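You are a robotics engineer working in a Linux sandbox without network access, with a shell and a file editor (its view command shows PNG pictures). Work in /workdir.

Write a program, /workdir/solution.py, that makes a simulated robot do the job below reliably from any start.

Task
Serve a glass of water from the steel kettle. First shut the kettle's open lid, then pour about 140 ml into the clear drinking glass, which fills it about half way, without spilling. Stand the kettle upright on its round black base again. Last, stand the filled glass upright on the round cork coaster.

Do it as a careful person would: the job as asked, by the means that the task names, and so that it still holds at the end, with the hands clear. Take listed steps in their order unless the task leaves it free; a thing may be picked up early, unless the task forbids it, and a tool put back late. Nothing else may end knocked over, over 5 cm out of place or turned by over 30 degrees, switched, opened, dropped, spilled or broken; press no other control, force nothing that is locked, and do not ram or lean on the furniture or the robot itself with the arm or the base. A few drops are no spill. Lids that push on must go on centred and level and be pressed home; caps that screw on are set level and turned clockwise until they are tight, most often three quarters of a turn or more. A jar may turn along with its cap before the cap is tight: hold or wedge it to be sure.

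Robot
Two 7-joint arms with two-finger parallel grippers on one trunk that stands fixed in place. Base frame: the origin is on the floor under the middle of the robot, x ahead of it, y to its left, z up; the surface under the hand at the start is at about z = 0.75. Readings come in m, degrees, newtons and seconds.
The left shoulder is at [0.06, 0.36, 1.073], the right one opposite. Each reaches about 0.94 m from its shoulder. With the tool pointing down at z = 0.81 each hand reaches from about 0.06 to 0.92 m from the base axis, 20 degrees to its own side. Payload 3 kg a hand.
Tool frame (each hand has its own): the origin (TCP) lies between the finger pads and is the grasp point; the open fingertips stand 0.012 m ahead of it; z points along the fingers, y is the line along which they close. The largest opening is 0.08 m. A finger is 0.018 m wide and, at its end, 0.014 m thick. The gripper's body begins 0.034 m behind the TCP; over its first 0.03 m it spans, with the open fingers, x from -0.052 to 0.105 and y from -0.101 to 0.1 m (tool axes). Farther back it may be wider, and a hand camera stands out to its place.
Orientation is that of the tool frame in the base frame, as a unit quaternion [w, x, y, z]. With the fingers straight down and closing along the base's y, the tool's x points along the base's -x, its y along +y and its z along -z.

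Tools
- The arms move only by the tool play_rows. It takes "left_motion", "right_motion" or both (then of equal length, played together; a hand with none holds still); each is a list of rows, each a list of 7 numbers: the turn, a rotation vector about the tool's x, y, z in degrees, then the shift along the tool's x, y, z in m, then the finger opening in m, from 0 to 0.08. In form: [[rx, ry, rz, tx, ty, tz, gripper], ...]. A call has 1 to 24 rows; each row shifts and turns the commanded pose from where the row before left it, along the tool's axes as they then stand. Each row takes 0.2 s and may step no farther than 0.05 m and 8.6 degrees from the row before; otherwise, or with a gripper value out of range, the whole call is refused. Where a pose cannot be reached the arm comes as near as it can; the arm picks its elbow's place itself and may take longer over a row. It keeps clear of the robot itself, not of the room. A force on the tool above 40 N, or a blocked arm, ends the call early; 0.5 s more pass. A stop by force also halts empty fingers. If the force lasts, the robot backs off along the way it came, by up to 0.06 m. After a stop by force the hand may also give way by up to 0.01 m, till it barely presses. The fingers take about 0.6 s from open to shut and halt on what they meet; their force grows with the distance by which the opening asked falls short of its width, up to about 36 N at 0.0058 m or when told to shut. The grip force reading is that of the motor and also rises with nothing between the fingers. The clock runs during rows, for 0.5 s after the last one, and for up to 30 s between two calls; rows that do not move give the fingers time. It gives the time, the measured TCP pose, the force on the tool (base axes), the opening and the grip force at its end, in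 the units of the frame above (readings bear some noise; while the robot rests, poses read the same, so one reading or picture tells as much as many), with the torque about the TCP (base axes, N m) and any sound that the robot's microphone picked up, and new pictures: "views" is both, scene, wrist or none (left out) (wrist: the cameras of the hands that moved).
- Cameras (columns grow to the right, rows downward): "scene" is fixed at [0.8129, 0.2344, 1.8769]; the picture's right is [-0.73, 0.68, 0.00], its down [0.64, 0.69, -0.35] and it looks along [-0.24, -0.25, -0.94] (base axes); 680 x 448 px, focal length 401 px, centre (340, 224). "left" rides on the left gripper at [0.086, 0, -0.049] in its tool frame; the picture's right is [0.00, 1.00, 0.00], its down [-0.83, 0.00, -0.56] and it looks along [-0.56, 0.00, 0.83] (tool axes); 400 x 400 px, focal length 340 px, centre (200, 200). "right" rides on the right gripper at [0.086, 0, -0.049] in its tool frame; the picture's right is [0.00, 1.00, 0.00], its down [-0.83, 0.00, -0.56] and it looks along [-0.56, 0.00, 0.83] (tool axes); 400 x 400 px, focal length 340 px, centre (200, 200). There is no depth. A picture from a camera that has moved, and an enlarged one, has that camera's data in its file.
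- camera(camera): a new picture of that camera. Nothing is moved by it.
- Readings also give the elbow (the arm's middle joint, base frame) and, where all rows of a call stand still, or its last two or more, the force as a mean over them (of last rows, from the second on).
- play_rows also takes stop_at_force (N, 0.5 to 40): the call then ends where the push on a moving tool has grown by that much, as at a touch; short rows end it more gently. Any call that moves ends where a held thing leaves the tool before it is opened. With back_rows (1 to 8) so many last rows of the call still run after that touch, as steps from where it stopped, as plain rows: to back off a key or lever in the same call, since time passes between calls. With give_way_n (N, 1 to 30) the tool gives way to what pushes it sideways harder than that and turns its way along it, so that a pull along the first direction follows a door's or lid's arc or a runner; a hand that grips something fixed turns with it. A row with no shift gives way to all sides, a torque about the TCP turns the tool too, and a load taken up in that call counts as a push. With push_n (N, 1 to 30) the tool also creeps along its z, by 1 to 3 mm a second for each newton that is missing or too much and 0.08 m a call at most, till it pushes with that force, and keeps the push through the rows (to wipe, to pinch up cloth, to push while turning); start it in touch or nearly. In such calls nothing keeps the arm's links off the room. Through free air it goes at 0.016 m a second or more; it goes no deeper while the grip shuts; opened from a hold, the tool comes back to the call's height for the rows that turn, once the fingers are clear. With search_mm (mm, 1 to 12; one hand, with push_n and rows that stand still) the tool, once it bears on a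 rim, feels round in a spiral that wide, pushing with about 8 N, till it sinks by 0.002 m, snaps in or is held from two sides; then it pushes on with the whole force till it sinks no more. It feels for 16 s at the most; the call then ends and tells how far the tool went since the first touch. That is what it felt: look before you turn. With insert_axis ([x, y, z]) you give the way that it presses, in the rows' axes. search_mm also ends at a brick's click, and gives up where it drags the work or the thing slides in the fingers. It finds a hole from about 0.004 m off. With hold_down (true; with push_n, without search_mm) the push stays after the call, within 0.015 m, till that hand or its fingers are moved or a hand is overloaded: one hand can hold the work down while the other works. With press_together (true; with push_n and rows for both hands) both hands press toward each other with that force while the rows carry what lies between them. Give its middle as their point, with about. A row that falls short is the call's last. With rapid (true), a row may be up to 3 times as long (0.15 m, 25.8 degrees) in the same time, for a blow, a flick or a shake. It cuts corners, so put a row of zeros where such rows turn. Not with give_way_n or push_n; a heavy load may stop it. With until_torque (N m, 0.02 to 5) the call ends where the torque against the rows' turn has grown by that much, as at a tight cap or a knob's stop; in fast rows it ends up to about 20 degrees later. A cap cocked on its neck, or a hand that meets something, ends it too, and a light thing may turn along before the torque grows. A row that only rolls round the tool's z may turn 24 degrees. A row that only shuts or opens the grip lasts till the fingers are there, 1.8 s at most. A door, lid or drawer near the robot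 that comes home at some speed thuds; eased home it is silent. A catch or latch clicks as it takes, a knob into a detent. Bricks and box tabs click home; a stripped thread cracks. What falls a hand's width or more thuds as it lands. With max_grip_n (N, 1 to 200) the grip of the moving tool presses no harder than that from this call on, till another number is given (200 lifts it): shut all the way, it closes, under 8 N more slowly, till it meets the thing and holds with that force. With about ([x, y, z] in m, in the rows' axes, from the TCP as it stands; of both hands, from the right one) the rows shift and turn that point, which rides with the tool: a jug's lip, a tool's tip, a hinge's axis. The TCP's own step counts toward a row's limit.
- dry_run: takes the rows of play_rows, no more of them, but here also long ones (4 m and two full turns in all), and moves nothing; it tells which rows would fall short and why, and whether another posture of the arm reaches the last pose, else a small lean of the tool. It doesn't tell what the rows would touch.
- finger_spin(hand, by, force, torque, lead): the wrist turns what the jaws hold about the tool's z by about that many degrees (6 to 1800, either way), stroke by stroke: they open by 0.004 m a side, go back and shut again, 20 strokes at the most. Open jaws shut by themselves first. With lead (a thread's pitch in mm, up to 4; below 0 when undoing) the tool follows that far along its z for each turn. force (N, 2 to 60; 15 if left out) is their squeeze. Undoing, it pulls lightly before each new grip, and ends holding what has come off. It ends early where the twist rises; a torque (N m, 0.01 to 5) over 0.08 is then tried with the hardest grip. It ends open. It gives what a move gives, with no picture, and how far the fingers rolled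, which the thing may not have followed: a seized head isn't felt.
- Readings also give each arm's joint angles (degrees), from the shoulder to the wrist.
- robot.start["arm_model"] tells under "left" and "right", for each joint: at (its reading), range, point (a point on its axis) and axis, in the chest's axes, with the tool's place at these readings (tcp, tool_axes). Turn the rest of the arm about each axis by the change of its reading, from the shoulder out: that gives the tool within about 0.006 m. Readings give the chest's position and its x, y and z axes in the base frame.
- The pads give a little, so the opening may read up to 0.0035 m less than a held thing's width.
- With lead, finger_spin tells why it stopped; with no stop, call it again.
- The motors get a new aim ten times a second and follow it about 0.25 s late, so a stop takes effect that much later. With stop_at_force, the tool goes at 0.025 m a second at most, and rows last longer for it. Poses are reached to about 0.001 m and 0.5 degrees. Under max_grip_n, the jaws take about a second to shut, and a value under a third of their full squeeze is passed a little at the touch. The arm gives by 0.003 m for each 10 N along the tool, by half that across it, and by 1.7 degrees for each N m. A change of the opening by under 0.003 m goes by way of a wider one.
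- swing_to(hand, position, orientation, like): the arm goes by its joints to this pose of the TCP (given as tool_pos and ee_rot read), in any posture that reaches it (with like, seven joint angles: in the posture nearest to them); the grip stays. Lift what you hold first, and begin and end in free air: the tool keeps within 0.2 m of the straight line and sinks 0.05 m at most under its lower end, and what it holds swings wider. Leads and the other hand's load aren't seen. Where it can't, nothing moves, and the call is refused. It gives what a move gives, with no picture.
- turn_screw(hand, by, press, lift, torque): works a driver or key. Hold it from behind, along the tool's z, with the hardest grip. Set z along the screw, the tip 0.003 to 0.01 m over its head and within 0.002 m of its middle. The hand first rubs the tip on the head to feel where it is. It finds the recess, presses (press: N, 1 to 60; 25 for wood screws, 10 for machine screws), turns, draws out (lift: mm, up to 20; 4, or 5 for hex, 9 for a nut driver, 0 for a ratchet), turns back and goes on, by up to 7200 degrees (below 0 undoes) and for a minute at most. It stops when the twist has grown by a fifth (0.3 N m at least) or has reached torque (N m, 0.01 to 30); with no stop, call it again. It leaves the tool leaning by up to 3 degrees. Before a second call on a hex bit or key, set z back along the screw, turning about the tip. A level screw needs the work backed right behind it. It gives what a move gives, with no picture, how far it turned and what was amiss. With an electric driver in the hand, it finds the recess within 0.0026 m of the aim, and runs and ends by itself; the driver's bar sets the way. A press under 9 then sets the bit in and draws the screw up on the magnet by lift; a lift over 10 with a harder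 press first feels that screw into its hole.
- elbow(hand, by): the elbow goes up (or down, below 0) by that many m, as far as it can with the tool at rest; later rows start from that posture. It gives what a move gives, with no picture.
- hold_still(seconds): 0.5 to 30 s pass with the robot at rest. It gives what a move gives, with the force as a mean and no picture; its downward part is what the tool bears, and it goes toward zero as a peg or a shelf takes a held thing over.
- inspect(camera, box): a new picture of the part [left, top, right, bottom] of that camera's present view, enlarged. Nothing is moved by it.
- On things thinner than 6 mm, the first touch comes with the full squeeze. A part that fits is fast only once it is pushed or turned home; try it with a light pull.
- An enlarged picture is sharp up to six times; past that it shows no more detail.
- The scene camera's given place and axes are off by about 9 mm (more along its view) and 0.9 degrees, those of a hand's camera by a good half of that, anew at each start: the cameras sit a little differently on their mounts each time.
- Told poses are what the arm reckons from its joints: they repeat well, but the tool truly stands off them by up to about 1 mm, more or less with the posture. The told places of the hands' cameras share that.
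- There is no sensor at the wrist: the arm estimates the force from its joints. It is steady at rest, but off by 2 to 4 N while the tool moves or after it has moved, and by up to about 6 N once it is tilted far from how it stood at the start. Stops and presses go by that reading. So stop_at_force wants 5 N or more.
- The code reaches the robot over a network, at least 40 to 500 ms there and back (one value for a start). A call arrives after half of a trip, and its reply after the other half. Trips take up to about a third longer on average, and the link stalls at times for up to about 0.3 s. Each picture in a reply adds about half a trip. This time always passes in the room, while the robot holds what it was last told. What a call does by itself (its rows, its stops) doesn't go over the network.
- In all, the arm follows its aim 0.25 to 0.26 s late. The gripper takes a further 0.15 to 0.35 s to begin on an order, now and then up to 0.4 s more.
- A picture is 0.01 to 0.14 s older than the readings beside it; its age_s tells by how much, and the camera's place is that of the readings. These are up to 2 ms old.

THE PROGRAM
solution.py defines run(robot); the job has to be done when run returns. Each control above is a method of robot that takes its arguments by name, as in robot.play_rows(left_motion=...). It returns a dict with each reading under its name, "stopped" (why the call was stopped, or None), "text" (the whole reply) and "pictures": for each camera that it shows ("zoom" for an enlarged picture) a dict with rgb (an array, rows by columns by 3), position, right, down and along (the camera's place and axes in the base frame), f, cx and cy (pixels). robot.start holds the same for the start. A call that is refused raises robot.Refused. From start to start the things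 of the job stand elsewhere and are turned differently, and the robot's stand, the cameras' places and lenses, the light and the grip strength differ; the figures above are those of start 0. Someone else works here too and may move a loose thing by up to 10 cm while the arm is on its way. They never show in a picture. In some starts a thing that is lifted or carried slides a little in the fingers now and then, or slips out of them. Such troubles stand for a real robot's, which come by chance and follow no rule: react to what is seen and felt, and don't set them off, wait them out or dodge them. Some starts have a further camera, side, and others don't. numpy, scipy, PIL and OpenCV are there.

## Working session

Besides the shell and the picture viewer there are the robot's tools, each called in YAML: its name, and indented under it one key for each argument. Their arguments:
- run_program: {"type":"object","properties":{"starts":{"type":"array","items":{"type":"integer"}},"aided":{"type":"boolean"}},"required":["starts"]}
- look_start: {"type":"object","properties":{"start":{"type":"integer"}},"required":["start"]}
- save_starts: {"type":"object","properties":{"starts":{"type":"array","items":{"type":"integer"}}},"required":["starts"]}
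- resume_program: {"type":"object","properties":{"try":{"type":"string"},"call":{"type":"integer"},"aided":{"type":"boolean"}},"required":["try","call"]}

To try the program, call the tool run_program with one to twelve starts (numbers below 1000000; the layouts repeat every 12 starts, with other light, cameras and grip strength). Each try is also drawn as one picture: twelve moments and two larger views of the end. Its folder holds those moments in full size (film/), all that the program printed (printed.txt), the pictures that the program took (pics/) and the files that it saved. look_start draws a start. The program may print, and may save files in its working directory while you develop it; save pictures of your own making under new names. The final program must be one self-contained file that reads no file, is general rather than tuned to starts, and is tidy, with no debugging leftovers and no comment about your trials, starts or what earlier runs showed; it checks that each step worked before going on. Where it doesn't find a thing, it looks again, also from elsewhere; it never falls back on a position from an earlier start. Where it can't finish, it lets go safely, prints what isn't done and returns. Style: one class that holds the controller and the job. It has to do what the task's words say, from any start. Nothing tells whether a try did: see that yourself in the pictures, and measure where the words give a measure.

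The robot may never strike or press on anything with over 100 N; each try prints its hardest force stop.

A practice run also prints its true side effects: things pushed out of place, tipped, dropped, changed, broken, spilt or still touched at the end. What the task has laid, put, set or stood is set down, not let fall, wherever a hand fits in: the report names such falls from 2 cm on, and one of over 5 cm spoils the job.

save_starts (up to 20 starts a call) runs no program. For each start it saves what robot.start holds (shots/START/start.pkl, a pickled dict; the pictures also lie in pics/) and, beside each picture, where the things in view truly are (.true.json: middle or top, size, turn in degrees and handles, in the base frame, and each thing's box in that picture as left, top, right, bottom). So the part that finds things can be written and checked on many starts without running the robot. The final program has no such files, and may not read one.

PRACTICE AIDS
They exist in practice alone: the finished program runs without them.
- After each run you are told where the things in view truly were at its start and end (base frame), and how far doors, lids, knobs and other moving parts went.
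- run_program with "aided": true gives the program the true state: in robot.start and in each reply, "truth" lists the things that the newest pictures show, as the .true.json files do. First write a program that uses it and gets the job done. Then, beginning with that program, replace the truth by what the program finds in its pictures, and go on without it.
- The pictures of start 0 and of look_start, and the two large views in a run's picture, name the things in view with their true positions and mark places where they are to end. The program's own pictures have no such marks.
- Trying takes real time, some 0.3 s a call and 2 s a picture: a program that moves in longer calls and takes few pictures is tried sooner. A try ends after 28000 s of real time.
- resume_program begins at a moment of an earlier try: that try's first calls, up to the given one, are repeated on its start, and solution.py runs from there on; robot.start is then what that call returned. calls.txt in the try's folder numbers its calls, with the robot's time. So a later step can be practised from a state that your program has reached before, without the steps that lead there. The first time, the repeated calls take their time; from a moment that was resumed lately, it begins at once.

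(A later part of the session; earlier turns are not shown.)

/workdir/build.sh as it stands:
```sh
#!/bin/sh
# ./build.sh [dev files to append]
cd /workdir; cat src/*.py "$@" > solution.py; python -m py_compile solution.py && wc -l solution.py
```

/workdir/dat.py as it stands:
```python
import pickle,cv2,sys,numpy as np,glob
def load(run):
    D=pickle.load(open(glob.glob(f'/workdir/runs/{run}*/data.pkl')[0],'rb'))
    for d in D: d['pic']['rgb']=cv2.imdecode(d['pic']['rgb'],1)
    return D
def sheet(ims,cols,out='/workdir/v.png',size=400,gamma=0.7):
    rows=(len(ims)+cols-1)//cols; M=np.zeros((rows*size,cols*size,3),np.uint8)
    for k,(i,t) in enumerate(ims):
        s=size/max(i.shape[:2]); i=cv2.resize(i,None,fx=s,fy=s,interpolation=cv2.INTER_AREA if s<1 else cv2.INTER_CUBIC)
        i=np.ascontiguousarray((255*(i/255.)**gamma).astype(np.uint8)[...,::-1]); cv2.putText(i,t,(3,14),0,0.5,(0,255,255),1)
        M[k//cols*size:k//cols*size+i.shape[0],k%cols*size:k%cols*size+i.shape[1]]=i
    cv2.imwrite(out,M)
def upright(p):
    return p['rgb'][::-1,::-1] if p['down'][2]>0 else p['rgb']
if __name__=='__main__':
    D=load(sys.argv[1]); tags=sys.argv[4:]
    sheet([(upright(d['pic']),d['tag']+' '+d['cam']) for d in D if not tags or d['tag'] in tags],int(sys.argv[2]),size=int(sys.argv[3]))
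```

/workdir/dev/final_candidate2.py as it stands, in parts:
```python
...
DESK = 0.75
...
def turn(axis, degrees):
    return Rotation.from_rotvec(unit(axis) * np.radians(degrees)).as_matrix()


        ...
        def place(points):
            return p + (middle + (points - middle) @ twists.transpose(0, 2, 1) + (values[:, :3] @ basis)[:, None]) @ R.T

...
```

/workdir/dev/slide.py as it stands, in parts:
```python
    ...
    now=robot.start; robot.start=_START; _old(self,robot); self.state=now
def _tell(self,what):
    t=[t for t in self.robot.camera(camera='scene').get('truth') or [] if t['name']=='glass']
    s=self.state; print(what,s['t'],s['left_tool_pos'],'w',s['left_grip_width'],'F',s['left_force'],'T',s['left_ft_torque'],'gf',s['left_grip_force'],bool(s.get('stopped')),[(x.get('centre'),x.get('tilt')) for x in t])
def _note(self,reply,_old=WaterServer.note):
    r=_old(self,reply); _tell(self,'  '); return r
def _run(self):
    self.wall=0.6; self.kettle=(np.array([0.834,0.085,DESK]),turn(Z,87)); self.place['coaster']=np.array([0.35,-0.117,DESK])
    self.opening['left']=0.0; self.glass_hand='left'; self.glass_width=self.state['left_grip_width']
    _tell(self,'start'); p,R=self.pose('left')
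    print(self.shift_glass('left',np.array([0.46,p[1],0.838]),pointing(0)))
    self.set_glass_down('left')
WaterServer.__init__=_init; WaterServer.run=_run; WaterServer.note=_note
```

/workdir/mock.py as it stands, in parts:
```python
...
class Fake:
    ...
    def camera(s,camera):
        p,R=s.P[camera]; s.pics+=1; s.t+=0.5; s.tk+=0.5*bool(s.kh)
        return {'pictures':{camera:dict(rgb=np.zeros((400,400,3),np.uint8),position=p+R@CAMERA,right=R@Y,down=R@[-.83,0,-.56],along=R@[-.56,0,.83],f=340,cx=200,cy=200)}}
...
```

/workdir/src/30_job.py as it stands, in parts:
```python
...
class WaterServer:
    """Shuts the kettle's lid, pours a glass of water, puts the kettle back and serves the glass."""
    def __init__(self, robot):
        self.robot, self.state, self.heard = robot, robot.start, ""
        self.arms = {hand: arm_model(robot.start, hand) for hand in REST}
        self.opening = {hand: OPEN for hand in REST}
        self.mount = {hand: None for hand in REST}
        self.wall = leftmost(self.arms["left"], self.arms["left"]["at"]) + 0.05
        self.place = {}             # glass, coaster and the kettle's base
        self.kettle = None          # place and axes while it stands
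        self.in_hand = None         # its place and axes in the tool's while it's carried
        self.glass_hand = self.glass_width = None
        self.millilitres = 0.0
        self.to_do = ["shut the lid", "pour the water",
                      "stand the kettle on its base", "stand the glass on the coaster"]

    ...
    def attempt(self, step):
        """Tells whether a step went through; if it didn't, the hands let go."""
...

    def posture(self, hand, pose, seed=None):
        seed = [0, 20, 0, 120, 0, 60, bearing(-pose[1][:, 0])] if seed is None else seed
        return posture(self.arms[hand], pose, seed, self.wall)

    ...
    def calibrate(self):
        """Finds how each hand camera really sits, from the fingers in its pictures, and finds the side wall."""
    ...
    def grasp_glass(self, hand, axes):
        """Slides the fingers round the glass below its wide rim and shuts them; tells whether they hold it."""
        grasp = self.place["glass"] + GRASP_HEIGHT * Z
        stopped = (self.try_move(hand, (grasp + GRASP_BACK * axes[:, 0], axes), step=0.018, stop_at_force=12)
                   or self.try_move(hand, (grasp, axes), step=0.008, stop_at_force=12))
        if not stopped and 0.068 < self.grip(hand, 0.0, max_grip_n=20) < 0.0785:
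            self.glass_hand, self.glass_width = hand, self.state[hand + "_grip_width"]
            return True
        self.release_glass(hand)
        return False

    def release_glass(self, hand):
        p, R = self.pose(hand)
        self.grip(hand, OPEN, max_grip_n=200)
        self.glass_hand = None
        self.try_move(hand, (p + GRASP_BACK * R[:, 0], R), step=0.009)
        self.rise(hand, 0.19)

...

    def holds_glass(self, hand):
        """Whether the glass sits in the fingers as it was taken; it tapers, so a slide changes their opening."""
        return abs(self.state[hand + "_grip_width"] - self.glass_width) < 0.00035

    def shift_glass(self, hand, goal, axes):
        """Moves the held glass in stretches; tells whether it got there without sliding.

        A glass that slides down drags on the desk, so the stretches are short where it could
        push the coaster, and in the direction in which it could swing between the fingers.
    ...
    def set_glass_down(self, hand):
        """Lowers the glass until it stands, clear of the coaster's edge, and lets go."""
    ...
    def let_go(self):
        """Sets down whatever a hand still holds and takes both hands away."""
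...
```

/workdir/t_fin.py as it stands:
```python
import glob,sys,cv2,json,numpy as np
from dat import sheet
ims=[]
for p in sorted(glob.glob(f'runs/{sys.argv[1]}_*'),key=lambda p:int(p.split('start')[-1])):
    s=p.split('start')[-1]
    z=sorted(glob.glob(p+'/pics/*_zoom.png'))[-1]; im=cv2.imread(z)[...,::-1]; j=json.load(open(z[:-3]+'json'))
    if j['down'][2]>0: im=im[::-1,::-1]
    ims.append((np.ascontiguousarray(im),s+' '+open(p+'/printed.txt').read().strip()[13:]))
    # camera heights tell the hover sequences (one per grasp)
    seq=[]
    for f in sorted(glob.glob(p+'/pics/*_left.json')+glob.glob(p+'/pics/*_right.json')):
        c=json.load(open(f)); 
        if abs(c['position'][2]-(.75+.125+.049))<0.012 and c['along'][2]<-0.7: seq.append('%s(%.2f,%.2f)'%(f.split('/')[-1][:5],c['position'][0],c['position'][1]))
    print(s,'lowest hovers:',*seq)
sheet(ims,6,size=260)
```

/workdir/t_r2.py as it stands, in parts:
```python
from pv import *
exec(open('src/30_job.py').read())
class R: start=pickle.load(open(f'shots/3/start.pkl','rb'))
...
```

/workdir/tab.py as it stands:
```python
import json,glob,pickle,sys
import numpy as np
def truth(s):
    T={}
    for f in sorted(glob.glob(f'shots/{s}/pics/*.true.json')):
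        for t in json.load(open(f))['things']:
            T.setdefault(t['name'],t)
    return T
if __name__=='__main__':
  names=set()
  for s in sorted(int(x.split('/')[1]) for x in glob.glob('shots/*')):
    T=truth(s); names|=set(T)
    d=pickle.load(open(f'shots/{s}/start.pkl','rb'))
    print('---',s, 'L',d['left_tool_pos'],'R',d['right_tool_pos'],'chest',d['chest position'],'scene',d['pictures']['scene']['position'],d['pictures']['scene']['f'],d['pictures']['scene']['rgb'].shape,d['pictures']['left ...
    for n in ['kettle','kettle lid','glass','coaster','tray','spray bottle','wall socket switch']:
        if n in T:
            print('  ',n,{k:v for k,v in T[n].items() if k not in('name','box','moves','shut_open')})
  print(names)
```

resume_program:
  try: "036_start714960"
  call: 123
  aided: true

```text
start 714960: the program ran to its end; ended at 174 s after 5 calls; force stops 0; side effects: glass is still touched; picture: runs/040_start714960/film.png
truly, at the start (base frame, m): kettle lid middle [0.832, 0.051, 0.996], turned to 79.9 degrees (shut 0.0, open 80.0); kettle middle [0.832, 0.058, 0.858], turned -93.0 degrees; glass middle [0.755, 0.38, 0.8], turned 98.0 degrees; coaster top [0.35, -0.117, 0.756], turned 128.0 degrees; spray trigger middle [0.686, -0.18, 0.917], turned to -0.0 degrees (shut 0.0, open 20.0); kettle switch middle [0.828, -0.016, 0.947], turned to 0.0 degrees (shut 0.0, open 14.0); hair dryer middle [0.81, 0.524, 1.168], turned -89.0 degrees; hair dryer lead middle [0.773, 0.592, 1.217]; spray bottle middle [0.665, -0.186, 0.853], turned -165.0 degrees; coiled cord middle [0.773, 0.541, 1.014]
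truly, at the end (base frame, m): kettle lid middle [0.831, 0.088, 0.942], turned to -0.0 degrees (shut 0.0, open 80.0); kettle middle [0.831, 0.061, 0.858], turned -91.0 degrees; glass middle [0.576, 0.246, 0.807], turned 92.0 degrees; coaster top [0.35, -0.117, 0.756], turned 128.0 degrees; left desk drawer middle [0.47, 0.278, 0.628], slid to 0.0 (shut 0.0, open 0.35); kettle base middle [0.834, 0.085, 0.762], turned -93.0 degrees; red cloth middle [0.682, -0.081, 0.761], its own corners [[0.625, -0.136, 0.756], [0.609, -0.124, 0.757], [0.744, -0.121, 0.759], [0.758, -0.114, 0.756]], 43% lying open; kettle switch middle [0.829, -0.014, 0.947], turned to 0.0 degrees (shut 0.0, open 14.0); tray middle [0.71, -0.117, 0.759], turned -93.0 degrees; coiled cord middle [0.773, 0.541, 1.014]; coaster middle [0.35, -0.117, 0.753], turned 128.0 degrees; wall socket switch middle [0.419, 0.591, 1.076], turned to 0.0 degrees (shut 0.0, open 14.0)
truly, parts that move: kettle lid turns from 0 (shut) to 80 (open) degrees: 79.9 at the start, -0 to 79.9 on the way, -0 at the end; spray trigger turns from 0 (shut) to 20 (open) degrees: -0 at the start, -0 to -0 on the way, -0 at the end; kettle switch turns from 0 (shut) to 14 (open) degrees: 0 at the start, 0 to 0 on the way, 0 at the end; left desk drawer slides from 0 (shut) to 350 (open) mm: 0 at the start, 0 to 0 on the way, 0 at the end; kettle socket switch turns from 0 (shut) to 14 (open) degrees: 14 at the start, 14 to 14 on the way, 14 at the end; wall socket switch turns from 0 (shut) to 14 (open) degrees: 0 at the start, 0 to 0 on the way, 0 at the end
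start 168.4 [0.6421, 0.2468, 0.8379] w 0.0754 F [1.4, -1.3, -3.9] gf 20.0 False
0 169.4 [0.6176, 0.247, 0.8383] w 0.0754 F [1.2, -1.4, -2.9] gf 19.2 False
1 170.9 [0.5927, 0.2466, 0.8395] w 0.0779 F [3.8, -2.3, 2.5] gf 19.5 False
2 172.0 [0.5681, 0.2461, 0.8417] w 0.0774 F [3.4, -0.3, 10.9] gf 18.4 False
3 173.5 [0.5416, 0.2467, 0.8358] w 0.0761 F [-1.8, -0.5, 7.6] gf 19.8 False
[([0.576, 0.246, 0.807], 30)]
```

```bash
cd /workdir && cp dev/final_candidate2.py solution.py && md5sum solution.py
```

```text
13f870c8c58520d59f243dc8b37b14de  solution.py
```

```bash
cd /workdir && cat > solution.py <<'E'
def run(robot):
    s = robot.start
    print(s["t"], s["left_tool_pos"], "width", s["left_grip_width"], "F", s["left_force"], "gf", s["left_grip_force"])
    print([(x.get('centre'), x.get('tilt')) for x in robot.camera(camera='scene').get('truth') or [] if x['name'] == 'glass'])
E
```

```text
(no output)
```

resume_program:
  try: "036_start714960"
  call: 125
  aided: true

```text
start 714960: the program ran to its end; ended at 171 s after 1 calls; force stops 0; side effects: glass is still touched; picture: runs/041_start714960/film.png
truly, at the start (base frame, m): kettle lid middle [0.832, 0.051, 0.996], turned to 79.9 degrees (shut 0.0, open 80.0); kettle middle [0.832, 0.058, 0.858], turned -93.0 degrees; glass middle [0.755, 0.38, 0.8], turned 98.0 degrees; coaster top [0.35, -0.117, 0.756], turned 128.0 degrees; spray trigger middle [0.686, -0.18, 0.917], turned to -0.0 degrees (shut 0.0, open 20.0); kettle switch middle [0.828, -0.016, 0.947], turned to 0.0 degrees (shut 0.0, open 14.0); hair dryer middle [0.81, 0.524, 1.168], turned -89.0 degrees; hair dryer lead middle [0.773, 0.592, 1.217]; spray bottle middle [0.665, -0.186, 0.853], turned -165.0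 degrees; coiled cord middle [0.773, 0.541, 1.014]
truly, at the end (base frame, m): kettle lid middle [0.831, 0.088, 0.942], turned to -0.0 degrees (shut 0.0, open 80.0); kettle middle [0.831, 0.061, 0.858], turned -91.0 degrees; glass middle [0.611, 0.247, 0.8], turned 98.0 degrees; coaster top [0.35, -0.117, 0.756], turned 128.0 degrees; left desk drawer middle [0.47, 0.278, 0.628], slid to 0.0 (shut 0.0, open 0.35); kettle base middle [0.834, 0.085, 0.762], turned -93.0 degrees; red cloth middle [0.682, -0.081, 0.761], its own corners [[0.625, -0.136, 0.756], [0.609, -0.124, 0.757], [0.744, -0.121, 0.759], [0.758, -0.114, 0.756]], 43% lying open; kettle switch middle [0.829, -0.014, 0.947], turned to 0.0 degrees (shut 0.0, open 14.0); coiled cord middle [0.773, 0.541, 1.014]; tray middle [0.71, -0.117, 0.759], turned -93.0 degrees; kettle plug middle [1.029, 0.209, 0.82], turned -90.0 degrees; spray bottle middle [0.665, -0.186, 0.853], turned -165.0 degrees; spray trigger middle [0.686, -0.18, 0.917], turned to -0.0 degrees (shut 0.0, open 20.0); coaster middle [0.35, -0.117, 0.753], turned 128.0 degrees; kettle socket switch middle [1.041, 0.248, 0.824], turned to 14.0 degrees (shut 0.0, open 14.0)
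truly, parts that move: kettle lid turns from 0 (shut) to 80 (open) degrees: 79.9 at the start, -0 to 79.9 on the way, -0 at the end; spray trigger turns from 0 (shut) to 20 (open) degrees: -0 at the start, -0 to -0 on the way, -0 at the end; kettle switch turns from 0 (shut) to 14 (open) degrees: 0 at the start, 0 to 0 on the way, 0 at the end; left desk drawer slides from 0 (shut) to 350 (open) mm: 0 at the start, 0 to 0 on the way, 0 at the end; kettle socket switch turns from 0 (shut) to 14 (open) degrees: 14 at the start, 14 to 14 on the way, 14 at the end
171.0 [0.5934, 0.2466, 0.8385] width 0.0755 F [3.8, -1.3, 3.1] gf 19.9
[([0.611, 0.247, 0.8], 0)]
```

```bash
cd /workdir && cp dev/final_candidate2.py solution.py && md5sum solution.py
```

```text
13f870c8c58520d59f243dc8b37b14de  solution.py
```

```bash
cd /workdir && python - <<'E'
import glob,pickle,numpy as np
n=0; lifts=[]
for p in sorted(glob.glob('/workdir/runs/02[0-9]*/log.pkl')+glob.glob('/workdir/runs/03[05]*/log.pkl')):
    L=pickle.load(open(p,'rb')); w0=None; carries=[]
    for l in L:
        if 'left_tool_pos' not in l or l['call']!='play_rows': continue
        h='left' if 'left_motion' in l['kw'] else 'right'
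        if l['who'].endswith('grasp_glass/grip'): w0=l[h+'_grip_width']; f0=l[h+'_force'][2]; carries.append(('serve' in l['who'],[]))
        elif w0 and ('carry_glass' in l['who'] or 'centre_on' in l['who']):
            carries[-1][1].append((round((l[h+'_grip_width']-w0)*1e3,1),round(l[h+'_force'][2]-f0,1)))
    for full,c in carries:
        n+=1
        if c and abs(c[0][0])<0.35: lifts.append(c[0][1])
        if any(abs(w)<0.35 and f>0.2 for w,f in c): print(p.split('/')[-2],'full' if full else 'empty',c)
print(n,'carries; after the lift:',np.percentile(lifts,[0,50,99,100]))
E
```

```text
030_start209 empty [(0.0, -3.7), (0.0, -4.0), (0.0, -2.9), (0.0, -4.0), (0.0, -3.5), (0.0, -2.3), (0.0, -2.2), (0.0, 0.2), (0.0, 0.6), (0.0, 2.7), (0.0, 1.7)]
142 carries; after the lift: [-7.1   -3.6   -1.036 -0.7  ]
```

```bash
cd /workdir && python - <<'E'
p='src/30_job.py'; s=open(p).read()
def rep(a,b):
    global s
    assert s.count(a)==1,a
    s=s.replace(a,b)
rep('''        self.glass_hand = self.glass_width = None
''','''        self.glass_hand = None
        self.glass_feel = None      # finger opening and upward force when the glass was gripped
''')
rep('''            self.glass_hand, self.glass_width = hand, self.state[hand + "_grip_width"]
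''','''            self.glass_hand, self.glass_feel = hand, self.feel(hand)
''')
rep('''    def holds_glass(self, hand):
        """Whether the glass sits in the fingers as it was taken; it tapers, so a slide changes their opening."""
        return abs(self.state[hand + "_grip_width"] - self.glass_width) < 0.00035
''','''    def holds_glass(self, hand):
        """Whether the glass hangs in the fingers as it was taken.

        It tapers, so a slide changes their opening, and its weight is no longer felt once it drags on the desk.
        """
        wider, lighter = self.feel(hand) - self.glass_feel
        return abs(wider) < 0.00035 and lighter < 1.0
''')
rep('''    def posture(self, hand, pose, seed=None):
''','''    def feel(self, hand):
        return np.array([self.state[hand + "_grip_width"], self.state[hand + "_force"][2]])

    def posture(self, hand, pose, seed=None):
''')
open(p,'w').write(s)
L=open('dev/slide.py').read().splitlines()
open('dev/slide3.py','w').write('\n'.join(L[:4])+'''
def _tell(self,what):
    t=[t for t in self.robot.camera(camera='scene').get('truth') or [] if t['name']=='glass']
    s=self.state; print(what,s['t'],s['left_tool_pos'],'w',s['left_grip_width'],'F',s['left_force'],[(x.get('centre'),x.get('tilt')) for x in t])
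def _run(self):
    self.wall=0.6; self.kettle=(np.array([0.834,0.085,DESK]),turn(Z,87)); self.place['coaster']=np.array([0.35,-0.117,DESK])
    self.opening['left']=0.0; self.glass_hand='left'; self.glass_feel=np.array([0.0754,0.3])
    print('holds',self.holds_glass('left')); self.set_glass_down('left'); _tell(self,'released')
    self.calibrate(); print(self.attempt(self.serve_glass)); self.let_go(); _tell(self,'end')
WaterServer.__init__=_init; WaterServer.run=_run
''')
E
grep -n glass_width src/*.py mock.py; ./build.sh && (timeout 550 python mock.py 2>&1 | tail -15); ./build.sh dev/slide3.py
```

```text
1212 solution.py
--- events
Served about 140 ml.
   start 0 t 223 kettle t 51 calls 119 pics 47 ml 140 glass off 0.000 kettle off 0.000 wall margin 0.079 ['event near glass', 'pinch']
Served about 140 ml.
   start 7 t 226 kettle t 51 calls 124 pics 49 ml 140 glass off 0.007 kettle off 0.000 wall margin 0.059 ['event near coaster']
Served about 140 ml.
   start 3 t 218 kettle t 51 calls 117 pics 48 ml 140 glass off 0.007 kettle off 0.000 wall margin 0.034 ['event near coaster']
Served about 140 ml.
   start 4 t 228 kettle t 51 calls 126 pics 52 ml 140 glass off 0.000 kettle off 0.000 wall margin 0.058 ['event carry', 'event carry full']
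Served about 140 ml.
   start 5 t 260 kettle t 71 calls 133 pics 55 ml 140 glass off 0.000 kettle off 0.000 wall margin 0.055 ['event tilting']
Served about 133 ml.
   start 6 t 303 kettle t 95 calls 159 pics 68 ml 133 glass off 0.000 kettle off 0.000 wall margin 0.054 ['event pouring']
Served about 140 ml.
   start 2 t 180 kettle t 51 calls 94 pics 42 ml 140 glass off 0.000 kettle off 0.000 wall margin 0.076 ['event miss handle']
1225 solution.py
```

resume_program:
  try: "036_start714960"
  call: 125
  aided: true

```text
start 714960: the program ran to its end; ended at 240 s after 56 calls; force stops 0; side effects: none; picture: runs/042_start714960/film.png
truly, at the start (base frame, m): kettle lid middle [0.832, 0.051, 0.996], turned to 79.9 degrees (shut 0.0, open 80.0); kettle middle [0.832, 0.058, 0.858], turned -93.0 degrees; glass middle [0.755, 0.38, 0.8], turned 98.0 degrees; coaster top [0.35, -0.117, 0.756], turned 128.0 degrees; spray trigger middle [0.686, -0.18, 0.917], turned to -0.0 degrees (shut 0.0, open 20.0); kettle switch middle [0.828, -0.016, 0.947], turned to 0.0 degrees (shut 0.0, open 14.0); hair dryer middle [0.81, 0.524, 1.168], turned -89.0 degrees; hair dryer lead middle [0.773, 0.592, 1.217]; spray bottle middle [0.665, -0.186, 0.853], turned -165.0 degrees; coiled cord middle [0.773, 0.541, 1.014]
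truly, at the end (base frame, m): kettle lid middle [0.831, 0.088, 0.942], turned to -0.0 degrees (shut 0.0, open 80.0); kettle middle [0.831, 0.061, 0.858], turned -91.0 degrees; glass middle [0.348, -0.116, 0.806], turned 99.0 degrees; coaster top [0.35, -0.117, 0.756], turned 128.0 degrees
truly, parts that move: kettle lid turns from 0 (shut) to 80 (open) degrees: 79.9 at the start, -0 to 79.9 on the way, -0 at the end; spray trigger turns from 0 (shut) to 20 (open) degrees: -0 at the start, -0 to -0 on the way, -0 at the end; kettle switch turns from 0 (shut) to 14 (open) degrees: 0 at the start, 0 to 0 on the way, 0 at the end; left desk drawer slides from 0 (shut) to 350 (open) mm: 0 at the start, 0 to 0 on the way, 0 at the end; kettle socket switch turns from 0 (shut) to 14 (open) degrees: 14 at the start, 14 to 14 on the way, 14 at the end; wall socket switch turns from 0 (shut) to 14 (open) degrees: 0 at the start, 0 to 0 on the way, 0 at the end; middle desk drawer slides from 0 (shut) to 350 (open) mm: 0 at the start, 0 to 0 on the way, 0 at the end
holds False
released 177.8 [0.5476, 0.2471, 0.9397] w 0.08 F [0.6, -1.8, 0.4] [([0.611, 0.247, 0.8], 0)]
True
end 239.3 [0.38, 0.3, 1.2499] w 0.08 F [-0.8, -1.2, 0.1] [([0.348, -0.116, 0.806], 0)]
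```

```bash
cd /workdir && ./build.sh && awk 'length>120' solution.py | wc -l && grep -c -i -E "pickle|truth|_START|_tell" solution.py; cp solution.py dev/final_candidate3.py; md5sum solution.py; diff dev/final_candidate2.py solution.py
```

```text
1212 solution.py
0
0
28fcd0faf3cb403db9cd1aad09c7a34f  solution.py
568c568,569
<         self.glass_hand = self.glass_width = None
---
>         self.glass_hand = None
>         self.glass_feel = None      # finger opening and upward force when the glass was gripped
631a633,635
>     def feel(self, hand):
>         return np.array([self.state[hand + "_grip_width"], self.state[hand + "_force"][2]])
> 
849c853
<             self.glass_hand, self.glass_width = hand, self.state[hand + "_grip_width"]
---
>             self.glass_hand, self.glass_feel = hand, self.feel(hand)
873,874c877,882
<         """Whether the glass sits in the fingers as it was taken; it tapers, so a slide changes their opening."""
<         return abs(self.state[hand + "_grip_width"] - self.glass_width) < 0.00035
---
>         """Whether the glass hangs in the fingers as it was taken.
> 
>         It tapers, so a slide changes their opening, and its weight is no longer felt once it drags on the desk.
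>         """
>         wider, lighter = self.feel(hand) - self.glass_feel
>         return abs(wider) < 0.00035 and lighter < 1.0
```

run_program:
  starts: [431720,212961,103810,501555,931937,830599,689390,773665,247079,881560,177390,76368]

```text
start 431720: the program ran to its end; ended at 236 s after 163 calls; force stops 0; side effects: none; picture: runs/043_start431720/film.png
truly, at the start (base frame, m): kettle lid middle [0.832, 0.001, 0.996], turned to 79.9 degrees (shut 0.0, open 80.0); kettle middle [0.832, 0.008, 0.858], turned -93.0 degrees; glass middle [0.755, 0.3, 0.8], turned 35.0 degrees; coaster top [0.464, -0.107, 0.756], turned 115.0 degrees; spray trigger middle [0.686, -0.23, 0.917], turned to -0.0 degrees (shut 0.0, open 20.0); kettle switch middle [0.828, -0.066, 0.947], turned to 0.0 degrees (shut 0.0, open 14.0); coiled cord middle [0.773, 0.491, 1.014]; spray bottle middle [0.665, -0.236, 0.853], turned -165.0 degrees
truly, at the end (base frame, m): kettle lid middle [0.831, 0.04, 0.942], turned to -0.0 degrees (shut 0.0, open 80.0); kettle middle [0.831, 0.012, 0.858], turned -89.0 degrees; glass middle [0.462, -0.107, 0.806], turned 33.0 degrees
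truly, parts that move: kettle lid turns from 0 (shut) to 80 (open) degrees: 79.9 at the start, -0 to 79.9 on the way, -0 at the end; spray trigger turns from 0 (shut) to 20 (open) degrees: -0 at the start, -0 to -0 on the way, -0 at the end; kettle switch turns from 0 (shut) to 14 (open) degrees: 0 at the start, 0 to 0 on the way, 0 at the end; kettle socket switch turns from 0 (shut) to 14 (open) degrees: 14 at the start, 14 to 14 on the way, 14 at the end; left desk drawer slides from 0 (shut) to 350 (open) mm: 0 at the start, 0 to 0 on the way, 0 at the end
Served about 145 ml.

start 212961: the program ran to its end; ended at 167 s after 139 calls; force stops 0; side effects: none; picture: runs/043_start212961/film.png
truly, at the start (base frame, m): kettle lid middle [0.832, 0.001, 0.996], turned to 79.9 degrees (shut 0.0, open 80.0); kettle middle [0.832, 0.008, 0.858], turned -93.0 degrees; glass middle [0.712, 0.269, 0.8], turned -56.0 degrees; coaster top [0.348, 0.093, 0.756], turned 0.0 degrees; coiled cord middle [0.773, 0.491, 1.014]; spray trigger middle [0.686, -0.23, 0.917], turned to -0.0 degrees (shut 0.0, open 20.0); kettle switch middle [0.828, -0.066, 0.947], turned to 0.0 degrees (shut 0.0, open 14.0); spray bottle middle [0.665, -0.236, 0.853], turned -165.0 degrees
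truly, at the end (base frame, m): kettle lid middle [0.832, 0.036, 0.942], turned to -0.0 degrees (shut 0.0, open 80.0); kettle middle [0.834, 0.009, 0.858], turned -86.0 degrees; glass middle [0.347, 0.092, 0.806], turned -55.0 degrees; coaster top [0.348, 0.093, 0.756], turned 0.0 degrees
truly, parts that move: kettle lid turns from 0 (shut) to 80 (open) degrees: 79.9 at the start, -0 to 79.9 on the way, -0 at the end; spray trigger turns from 0 (shut) to 20 (open) degrees: -0 at the start, -0 to -0 on the way, -0 at the end; kettle switch turns from 0 (shut) to 14 (open) degrees: 0 at the start, 0 to 0 on the way, 0 at the end; kettle socket switch turns from 0 (shut) to 14 (open) degrees: 14 at the start, 14 to 14 on the way, 14 at the end; left desk drawer slides from 0 (shut) to 350 (open) mm: 0 at the start, 0 to 0 on the way, 0 at the end
Served about 142 ml.

start 103810: the program ran to its end; ended at 206 s after 168 calls; force stops 0; side effects: none; picture: runs/043_start103810/film.png
truly, at the start (base frame, m): kettle lid middle [0.832, 0.001, 0.996], turned to 79.9 degrees (shut 0.0, open 80.0); kettle middle [0.832, 0.008, 0.858], turned -93.0 degrees; glass middle [0.499, 0.256, 0.8], turned -149.0 degrees; coaster top [0.515, 0.104, 0.756], turned -66.0 degrees; spray trigger middle [0.686, -0.23, 0.917], turned to -0.0 degrees (shut 0.0, open 20.0); kettle switch middle [0.828, -0.066, 0.947], turned to 0.0 degrees (shut 0.0, open 14.0); spray bottle middle [0.665, -0.236, 0.853], turned -165.0 degrees; coaster middle [0.515, 0.104, 0.753], turned -66.0 degrees
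truly, at the end (base frame, m): kettle lid middle [0.834, 0.037, 0.942], turned to -0.0 degrees (shut 0.0, open 80.0); kettle middle [0.832, 0.01, 0.858], turned -96.0 degrees; glass middle [0.514, 0.101, 0.806], turned -154.0 degrees
truly, parts that move: kettle lid turns from 0 (shut) to 80 (open) degrees: 79.9 at the start, -0 to 79.9 on the way, -0 at the end; spray trigger turns from 0 (shut) to 20 (open) degrees: -0 at the start, -0 to -0 on the way, -0 at the end; kettle switch turns from 0 (shut) to 14 (open) degrees: 0 at the start, 0 to 0 on the way, 0 at the end; kettle socket switch turns from 0 (shut) to 14 (open) degrees: 14 at the start, 14 to 14 on the way, 14 at the end; left desk drawer slides from 0 (shut) to 350 (open) mm: 0 at the start, 0 to 0 on the way, 0 at the end
Served about 141 ml.

start 501555: the program ran to its end; ended at 185 s after 143 calls; force stops 0; side effects: none; picture: runs/043_start501555/film.png
truly, at the start (base frame, m): kettle lid middle [0.782, 0.001, 0.996], turned to 79.9 degrees (shut 0.0, open 80.0); kettle middle [0.782, 0.008, 0.858], turned -93.0 degrees; glass middle [0.503, 0.398, 0.8], turned 148.0 degrees; coaster top [0.367, 0.161, 0.756], turned 43.0 degrees; hair dryer switch middle [0.751, 0.463, 1.128], slid to -0.0 (shut 0.0, open 0.012); hair dryer middle [0.76, 0.474, 1.168], turned -89.0 degrees; hair dryer lead middle [0.723, 0.542, 1.217]; coiled cord middle [0.723, 0.491, 1.014]; spray trigger middle [0.636, -0.23, 0.917], turned to -0.0 degrees (shut 0.0, open 20.0); kettle switch middle [0.778, -0.066, 0.947], turned to 0.0 degrees (shut 0.0, open 14.0); hair dryer plug middle [0.857, 0.536, 1.182], turned -3.0 degrees; spray bottle middle [0.615, -0.236, 0.853], turned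 -165.0 degrees; red cloth middle [0.632, -0.131, 0.761], its own corners [[0.575, -0.186, 0.756], [0.559, -0.174, 0.757], [0.694, -0.171, 0.759], [0.708, -0.164, 0.756]], 43% lying open; tray middle [0.66, -0.167, 0.759], turned -93.0 degrees
truly, at the end (base frame, m): kettle lid middle [0.786, 0.032, 0.942], turned to -0.0 degrees (shut 0.0, open 80.0); kettle middle [0.787, 0.005, 0.858], turned -88.0 degrees; glass middle [0.366, 0.161, 0.806], turned 119.0 degrees; coaster top [0.367, 0.161, 0.756], turned 43.0 degrees; wall socket switch middle [0.369, 0.541, 1.076], turned to 0.0 degrees (shut 0.0, open 14.0); hair dryer lead middle [0.723, 0.542, 1.217]; hair dryer middle [0.76, 0.474, 1.168], turned -89.0 degrees; hair dryer switch middle [0.751, 0.463, 1.128], slid to -0.0 (shut 0.0, open 0.012)
truly, parts that move: kettle lid turns from 0 (shut) to 80 (open) degrees: 79.9 at the start, -0 to 79.9 on the way, -0 at the end; hair dryer switch slides from 0 (shut) to 12 (open) mm: -0 at the start, -0 to -0 on the way, -0 at the end; spray trigger turns from 0 (shut) to 20 (open) degrees: -0 at the start, -0 to -0 on the way, -0 at the end; kettle switch turns from 0 (shut) to 14 (open) degrees: 0 at the start, 0 to 0 on the way, 0 at the end; kettle socket switch turns from 0 (shut) to 14 (open) degrees: 14 at the start, 14 to 14 on the way, 14 at the end; left desk drawer slides from 0 (shut) to 350 (open) mm: 0 at the start, 0 to 0 on the way, 0 at the end; wall socket switch turns from 0 (shut) to 14 (open) degrees: 0 at the start, 0 to 0 on the way, 0 at the end
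Served about 144 ml.

start 931937: the program ran to its end; ended at 250 s after 151 calls; force stops 0; side effects: none; picture: runs/043_start931937/film.png
truly, at the start (base frame, m): kettle lid middle [0.882, 0.001, 0.996], turned to 79.9 degrees (shut 0.0, open 80.0); kettle middle [0.882, 0.008, 0.858], turned -93.0 degrees; glass middle [0.496, 0.009, 0.8], turned 168.0 degrees; coaster top [0.462, -0.205, 0.756], turned 145.0 degrees; spray bottle middle [0.715, -0.236, 0.853], turned -165.0 degrees; coiled cord middle [0.823, 0.491, 1.014]; kettle switch middle [0.878, -0.066, 0.947], turned to 0.0 degrees (shut 0.0, open 14.0); red cloth middle [0.732, -0.131, 0.761], its own corners [[0.675, -0.186, 0.756], [0.659, -0.175, 0.757], [0.794, -0.171, 0.759], [0.808, -0.164, 0.756]], 43% lying open; tray middle [0.76, -0.167, 0.759], turned -93.0 degrees; coaster middle [0.462, -0.205, 0.753], turned 145.0 degrees
truly, at the end (base frame, m): kettle lid middle [0.882, 0.038, 0.942], turned to -0.0 degrees (shut 0.0, open 80.0); kettle middle [0.882, 0.011, 0.858], turned -91.0 degrees; glass middle [0.46, -0.205, 0.806], turned 168.0 degrees
truly, parts that move: kettle lid turns from 0 (shut) to 80 (open) degrees: 79.9 at the start, -0 to 79.9 on the way, -0 at the end; kettle switch turns from 0 (shut) to 14 (open) degrees: 0 at the start, 0 to 0 on the way, 0 at the end; spray trigger turns from 0 (shut) to 20 (open) degrees: -0 at the start, -0 to -0 on the way, -0 at the end; kettle socket switch turns from 0 (shut) to 14 (open) degrees: 14 at the start, 14 to 14 on the way, 14 at the end; left desk drawer slides from 0 (shut) to 350 (open) mm: 0 at the start, 0 to 0 on the way, 0 at the end; middle desk drawer slides from 0 (shut)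 to 350 (open) mm: 0 at the start, 0 to 0 on the way, 0 at the end
Served about 139 ml.

start 830599: the program ran to its end; ended at 203 s after 147 calls; force stops 0; side effects: none; picture: runs/043_start830599/film.png
truly, at the start (base frame, m): kettle lid middle [0.832, 0.001, 0.996], turned to 79.9 degrees (shut 0.0, open 80.0); kettle middle [0.832, 0.008, 0.858], turned -93.0 degrees; glass middle [0.464, 0.186, 0.8], turned 104.0 degrees; coaster top [0.432, -0.272, 0.756], turned -36.0 degrees; coiled cord middle [0.773, 0.491, 1.014]; spray trigger middle [0.686, -0.23, 0.917], turned to -0.0 degrees (shut 0.0, open 20.0)
truly, at the end (base frame, m): kettle lid middle [0.831, 0.038, 0.942], turned to -0.0 degrees (shut 0.0, open 80.0); kettle middle [0.831, 0.011, 0.858], turned -90.0 degrees; glass middle [0.431, -0.273, 0.806], turned 103.0 degrees; coaster top [0.432, -0.272, 0.756], turned -36.0 degrees
truly, parts that move: kettle lid turns from 0 (shut) to 80 (open) degrees: 79.9 at the start, -0 to 79.9 on the way, -0 at the end; spray trigger turns from 0 (shut) to 20 (open) degrees: -0 at the start, -0 to -0 on the way, -0 at the end; kettle switch turns from 0 (shut) to 14 (open) degrees: 0 at the start, 0 to 0 on the way, 0 at the end; kettle socket switch turns from 0 (shut) to 14 (open) degrees: 14 at the start, 14 to 14 on the way, 14 at the end; left desk drawer slides from 0 (shut) to 350 (open) mm: 0 at the start, 0 to 0 on the way, 0 at the end; middle desk drawer slides from 0 (shut) to 350 (open) mm: 0 at the start, 0 to 0 on the way, 0 at the end
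Served about 139 ml.

start 689390: the program ran to its end; ended at 191 s after 140 calls; force stops 0; side effects: none; picture: runs/043_start689390/film.png
truly, at the start (base frame, m): kettle lid middle [0.832, 0.051, 0.996], turned to 79.9 degrees (shut 0.0, open 80.0); kettle middle [0.832, 0.058, 0.858], turned -93.0 degrees; glass middle [0.577, 0.441, 0.8], turned 5.0 degrees; coaster top [0.519, 0.217, 0.756], turned -156.0 degrees; mug middle [0.61, -0.645, 0.792], turned -125.0 degrees; coaster middle [0.519, 0.217, 0.753], turned -156.0 degrees; hair dryer middle [0.81, 0.524, 1.168], turned -89.0 degrees; coiled cord middle [0.773, 0.541, 1.014]; hair dryer lead middle [0.773, 0.592, 1.217]
truly, at the end (base frame, m): kettle lid middle [0.833, 0.089, 0.942], turned to -0.0 degrees (shut 0.0, open 80.0); kettle middle [0.832, 0.062, 0.858], turned -92.0 degrees; glass middle [0.52, 0.218, 0.806], turned 10.0 degrees
truly, parts that move: kettle lid turns from 0 (shut) to 80 (open) degrees: 79.9 at the start, -0 to 79.9 on the way, -0 at the end; kettle switch turns from 0 (shut) to 14 (open) degrees: 0 at the start, 0 to 0 on the way, 0 at the end; kettle socket switch turns from 0 (shut) to 14 (open) degrees: 14 at the start, 14 to 14 on the way, 14 at the end; left desk drawer slides from 0 (shut) to 350 (open) mm: 0 at the start, 0 to 0 on the way, 0 at the end; spray trigger turns from 0 (shut) to 20 (open) degrees: -0 at the start, -0 to -0 on the way, -0 at the end
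Served about 139 ml.

start 773665: the program ran to its end; ended at 214 s after 141 calls; force stops 0; side effects: none; picture: runs/043_start773665/film.png
truly, at the start (base frame, m): kettle lid middle [0.882, 0.001, 0.996], turned to 79.9 degrees (shut 0.0, open 80.0); kettle middle [0.882, 0.008, 0.858], turned -93.0 degrees; glass middle [0.576, -0.026, 0.8], turned 12.0 degrees; coaster top [0.399, 0.196, 0.756], turned -74.0 degrees; wall socket switch middle [0.469, 0.541, 1.076], turned to 0.0 degrees (shut 0.0, open 14.0); hair dryer middle [0.86, 0.474, 1.168], turned -89.0 degrees; coiled cord middle [0.823, 0.491, 1.014]; hair dryer lead middle [0.823, 0.542, 1.217]; spray trigger middle [0.736, -0.23, 0.917], turned to -0.0 degrees (shut 0.0, open 20.0); spray bottle middle [0.715, -0.236, 0.853], turned -165.0 degrees
truly, at the end (base frame, m): kettle lid middle [0.88, 0.039, 0.942], turned to -0.0 degrees (shut 0.0, open 80.0); kettle middle [0.88, 0.011, 0.858], turned -90.0 degrees; glass middle [0.4, 0.198, 0.806], turned 13.0 degrees; coaster top [0.399, 0.196, 0.756], turned -74.0 degrees
truly, parts that move: kettle lid turns from 0 (shut) to 80 (open) degrees: 79.9 at the start, -0 to 79.9 on the way, -0 at the end; wall socket switch turns from 0 (shut) to 14 (open) degrees: 0 at the start, 0 to 0 on the way, 0 at the end; spray trigger turns from 0 (shut) to 20 (open) degrees: -0 at the start, -0 to -0 on the way, -0 at the end; kettle switch turns from 0 (shut) to 14 (open) degrees: 0 at the start, 0 to 0 on the way, 0 at the end; kettle socket switch turns from 0 (shut) to 14 (open) degrees: 14 at the start, 14 to 14 on the way, 14 at the end; left desk drawer slides from 0 (shut) to 350 (open) mm: 0 at the start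, 0 to 0 on the way, 0 at the end; middle desk drawer slides from 0 (shut) to 350 (open) mm: 0 at the start, 0 to 0 on the way, 0 at the end
Served about 140 ml.

start 247079: the program ran to its end; ended at 189 s after 145 calls; force stops 0; side effects: none; picture: runs/043_start247079/film.png
truly, at the start (base frame, m): kettle lid middle [0.832, 0.001, 0.996], turned to 79.9 degrees (shut 0.0, open 80.0); kettle middle [0.832, 0.008, 0.858], turned -93.0 degrees; glass middle [0.639, 0.432, 0.8], turned -120.0 degrees; coaster top [0.39, 0.104, 0.756], turned 172.0 degrees; spray trigger middle [0.686, -0.23, 0.917], turned to -0.0 degrees (shut 0.0, open 20.0); wall socket switch middle [0.419, 0.541, 1.076], turned to 0.0 degrees (shut 0.0, open 14.0); kettle switch middle [0.828, -0.066, 0.947], turned to 0.0 degrees (shut 0.0, open 14.0); spray bottle middle [0.665, -0.236, 0.853], turned -165.0 degrees; coiled cord middle [0.773, 0.491, 1.014]; hair dryer middle [0.81, 0.474, 1.168], turned -89.0 degrees; hair dryer lead middle [0.773, 0.542, 1.217]; red cloth middle [0.682, -0.131, 0.761], its own corners [[0.625, -0.186, 0.756], [0.609, -0.174, 0.757], [0.744, -0.171, 0.759], [0.758, -0.164, 0.756]], 43% lying open; tray middle [0.71, -0.167, 0.759], turned -93.0 degrees; coaster middle [0.39, 0.104, 0.753], turned 172.0 degrees
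truly, at the end (base frame, m): kettle lid middle [0.83, 0.036, 0.942], turned to -0.0 degrees (shut 0.0, open 80.0); kettle middle [0.831, 0.009, 0.858], turned -89.0 degrees; glass middle [0.388, 0.103, 0.806], turned -120.0 degrees; coaster top [0.39, 0.104, 0.756], turned 172.0 degrees; wall socket switch middle [0.419, 0.541, 1.076], turned to 0.0 degrees (shut 0.0, open 14.0)
truly, parts that move: kettle lid turns from 0 (shut) to 80 (open) degrees: 79.9 at the start, -0 to 79.9 on the way, -0 at the end; spray trigger turns from 0 (shut) to 20 (open) degrees: -0 at the start, -0 to -0 on the way, -0 at the end; wall socket switch turns from 0 (shut) to 14 (open) degrees: 0 at the start, 0 to 0 on the way, 0 at the end; kettle switch turns from 0 (shut) to 14 (open) degrees: 0 at the start, 0 to 0 on the way, 0 at the end; kettle socket switch turns from 0 (shut) to 14 (open) degrees: 14 at the start, 14 to 14 on the way, 14 at the end; left desk drawer slides from 0 (shut) to 350 (open) mm: 0 at the start, 0 to 0 on the way, 0 at the end
Served about 141 ml.

start 881560: the program ran to its end; ended at 196 s after 147 calls; force stops 0; side effects: none; picture: runs/043_start881560/film.png
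truly, at the start (base frame, m): kettle lid middle [0.832, 0.001, 0.996], turned to 79.9 degrees (shut 0.0, open 80.0); kettle middle [0.832, 0.008, 0.858], turned -93.0 degrees; glass middle [0.46, 0.268, 0.8], turned 42.0 degrees; coaster top [0.362, 0.011, 0.756], turned -163.0 degrees; hair dryer middle [0.81, 0.474, 1.168], turned -89.0 degrees; wall socket switch middle [0.419, 0.541, 1.076], turned to 0.0 degrees (shut 0.0, open 14.0); hair dryer lead middle [0.773, 0.542, 1.217]; coiled cord middle [0.773, 0.491, 1.014]; spray trigger middle [0.686, -0.23, 0.917], turned to -0.0 degrees (shut 0.0, open 20.0)
truly, at the end (base frame, m): kettle lid middle [0.832, 0.039, 0.942], turned to -0.0 degrees (shut 0.0, open 80.0); kettle middle [0.832, 0.012, 0.858], turned -90.0 degrees; glass middle [0.361, 0.009, 0.806], turned 42.0 degrees; coaster top [0.362, 0.011, 0.756], turned -163.0 degrees
truly, parts that move: kettle lid turns from 0 (shut) to 80 (open) degrees: 79.9 at the start, -0 to 79.9 on the way, -0 at the end; wall socket switch turns from 0 (shut) to 14 (open) degrees: 0 at the start, 0 to 0 on the way, 0 at the end; spray trigger turns from 0 (shut) to 20 (open) degrees: -0 at the start, -0 to -0 on the way, -0 at the end; kettle switch turns from 0 (shut) to 14 (open) degrees: 0 at the start, 0 to 0 on the way, 0 at the end; kettle socket switch turns from 0 (shut) to 14 (open) degrees: 14 at the start, 14 to 14 on the way, 14 at the end; left desk drawer slides from 0 (shut) to 350 (open) mm: 0 at the start, 0 to 0 on the way, 0 at the end
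Served about 141 ml.

start 177390: the program ran to its end; ended at 284 s after 184 calls; force stops 0; side effects: none; picture: runs/043_start177390/film.png
truly, at the start (base frame, m): kettle lid middle [0.882, 0.001, 0.996], turned to 79.9 degrees (shut 0.0, open 80.0); kettle middle [0.882, 0.008, 0.858], turned -93.0 degrees; glass middle [0.432, 0.281, 0.8], turned -147.0 degrees; coaster top [0.39, -0.136, 0.756], turned -9.0 degrees; spray bottle middle [0.715, -0.236, 0.853], turned -165.0 degrees; kettle switch middle [0.878, -0.066, 0.947], turned to 0.0 degrees (shut 0.0, open 14.0); red cloth middle [0.732, -0.131, 0.761], its own corners [[0.675, -0.186, 0.756], [0.659, -0.175, 0.757], [0.794, -0.171, 0.759], [0.808, -0.164, 0.756]], 43% lying open; coiled cord middle [0.823, 0.491, 1.014]; tray middle [0.76, -0.167, 0.759], turned -93.0 degrees; hair dryer lead middle [0.823, 0.542, 1.217]; hair dryer middle [0.86, 0.474, 1.168], turned -89.0 degrees; coaster middle [0.39, -0.136, 0.753], turned -9.0 degrees
truly, at the end (base frame, m): kettle lid middle [0.88, 0.038, 0.942], turned to -0.0 degrees (shut 0.0, open 80.0); kettle middle [0.882, 0.011, 0.858], turned -86.0 degrees; glass middle [0.391, -0.139, 0.806], turned -154.0 degrees; coaster top [0.39, -0.136, 0.756], turned -9.0 degrees; wall socket switch middle [0.469, 0.541, 1.076], turned to 0.0 degrees (shut 0.0, open 14.0)
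truly, parts that move: kettle lid turns from 0 (shut) to 80 (open) degrees: 79.9 at the start, -0 to 79.9 on the way, -0 at the end; kettle switch turns from 0 (shut) to 14 (open) degrees: 0 at the start, 0 to 0 on the way, 0 at the end; spray trigger turns from 0 (shut) to 20 (open) degrees: -0 at the start, -0 to -0 on the way, -0 at the end; kettle socket switch turns from 0 (shut) to 14 (open) degrees: 14 at the start, 14 to 14 on the way, 14 at the end; left desk drawer slides from 0 (shut) to 350 (open) mm: 0 at the start, 0 to 0 on the way, 0 at the end; middle desk drawer slides from 0 (shut) to 350 (open) mm: 0 at the start, 0 to 0 on the way, 0 at the end; wall socket switch turns from 0 (shut) to 14 (open) degrees: 0 at the start, 0 to 0 on the way, 0 at the end
Served about 141 ml.

start 76368: the program ran to its end; ended at 190 s after 144 calls; force stops 0; side effects: none; picture: runs/043_start76368/film.png
truly, at the start (base frame, m): kettle lid middle [0.832, 0.051, 0.996], turned to 79.9 degrees (shut 0.0, open 80.0); kettle middle [0.832, 0.058, 0.858], turned -93.0 degrees; glass middle [0.755, 0.38, 0.8], turned 98.0 degrees; coaster top [0.35, -0.117, 0.756], turned 128.0 degrees; hair dryer middle [0.81, 0.524, 1.168], turned -89.0 degrees; hair dryer lead middle [0.773, 0.592, 1.217]; kettle switch middle [0.828, -0.016, 0.947], turned to 0.0 degrees (shut 0.0, open 14.0); coiled cord middle [0.773, 0.541, 1.014]; spray bottle middle [0.665, -0.186, 0.853], turned -165.0 degrees; red cloth middle [0.682, -0.081, 0.761], its own corners [[0.625, -0.136, 0.756], [0.609, -0.124, 0.757], [0.744, -0.121, 0.759], [0.758, -0.114, 0.756]], 43% lying open; tray middle [0.71, -0.117, 0.759], turned -93.0 degrees
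truly, at the end (base frame, m): kettle lid middle [0.832, 0.09, 0.942], turned to -0.0 degrees (shut 0.0, open 80.0); kettle middle [0.829, 0.063, 0.858], turned -95.0 degrees; glass middle [0.345, -0.118, 0.806], turned 98.0 degrees; coaster top [0.35, -0.117, 0.756], turned 128.0 degrees
truly, parts that move: kettle lid turns from 0 (shut) to 80 (open) degrees: 79.9 at the start, -0 to 79.9 on the way, -0 at the end; kettle switch turns from 0 (shut) to 14 (open) degrees: 0 at the start, 0 to 0 on the way, 0 at the end; kettle socket switch turns from 0 (shut) to 14 (open) degrees: 14 at the start, 14 to 14 on the way, 14 at the end; spray trigger turns from 0 (shut) to 20 (open) degrees: -0 at the start, -0 to -0 on the way, -0 at the end; left desk drawer slides from 0 (shut) to 350 (open) mm: 0 at the start, 0 to 0 on the way, 0 at the end; middle desk drawer slides from 0 (shut) to 350 (open) mm: 0 at the start, 0 to 0 on the way, 0 at the end
Served about 139 ml.
```

```bash
cd /workdir; md5sum solution.py && python t_fin.py 043
```

```text
28fcd0faf3cb403db9cd1aad09c7a34f  solution.py
76368 lowest hovers: 042_l(0.62,0.38) 140_l(0.51,0.25)
103810 lowest hovers: 039_l(0.37,0.26) 059_l(0.37,0.19) 154_l(0.51,0.19) 172_l(0.51,0.19)
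177390 lowest hovers: 043_l(0.30,0.28) 150_l(0.56,0.19) 168_l(0.56,0.19) 195_l(0.34,0.19)
212961 lowest hovers: 040_l(0.58,0.27) 134_l(0.52,0.19)
247079 lowest hovers: 040_l(0.64,0.30) 143_l(0.51,0.20)
431720 lowest hovers: 043_l(0.62,0.30) 144_l(0.51,0.20) 165_l(0.46,0.20)
501555 lowest hovers: 040_l(0.50,0.27) 143_l(0.47,0.19)
689390 lowest hovers: 046_l(0.53,0.33) 146_l(0.51,0.25)
773665 lowest hovers: 043_l(0.44,-0.03) 142_l(0.56,0.20)
830599 lowest hovers: 043_l(0.33,0.19) 143_l(0.51,0.19)
881560 lowest hovers: 043_l(0.33,0.27) 145_l(0.51,0.19)
931937 lowest hovers: 043_l(0.37,0.01) 146_l(0.56,0.20)
```

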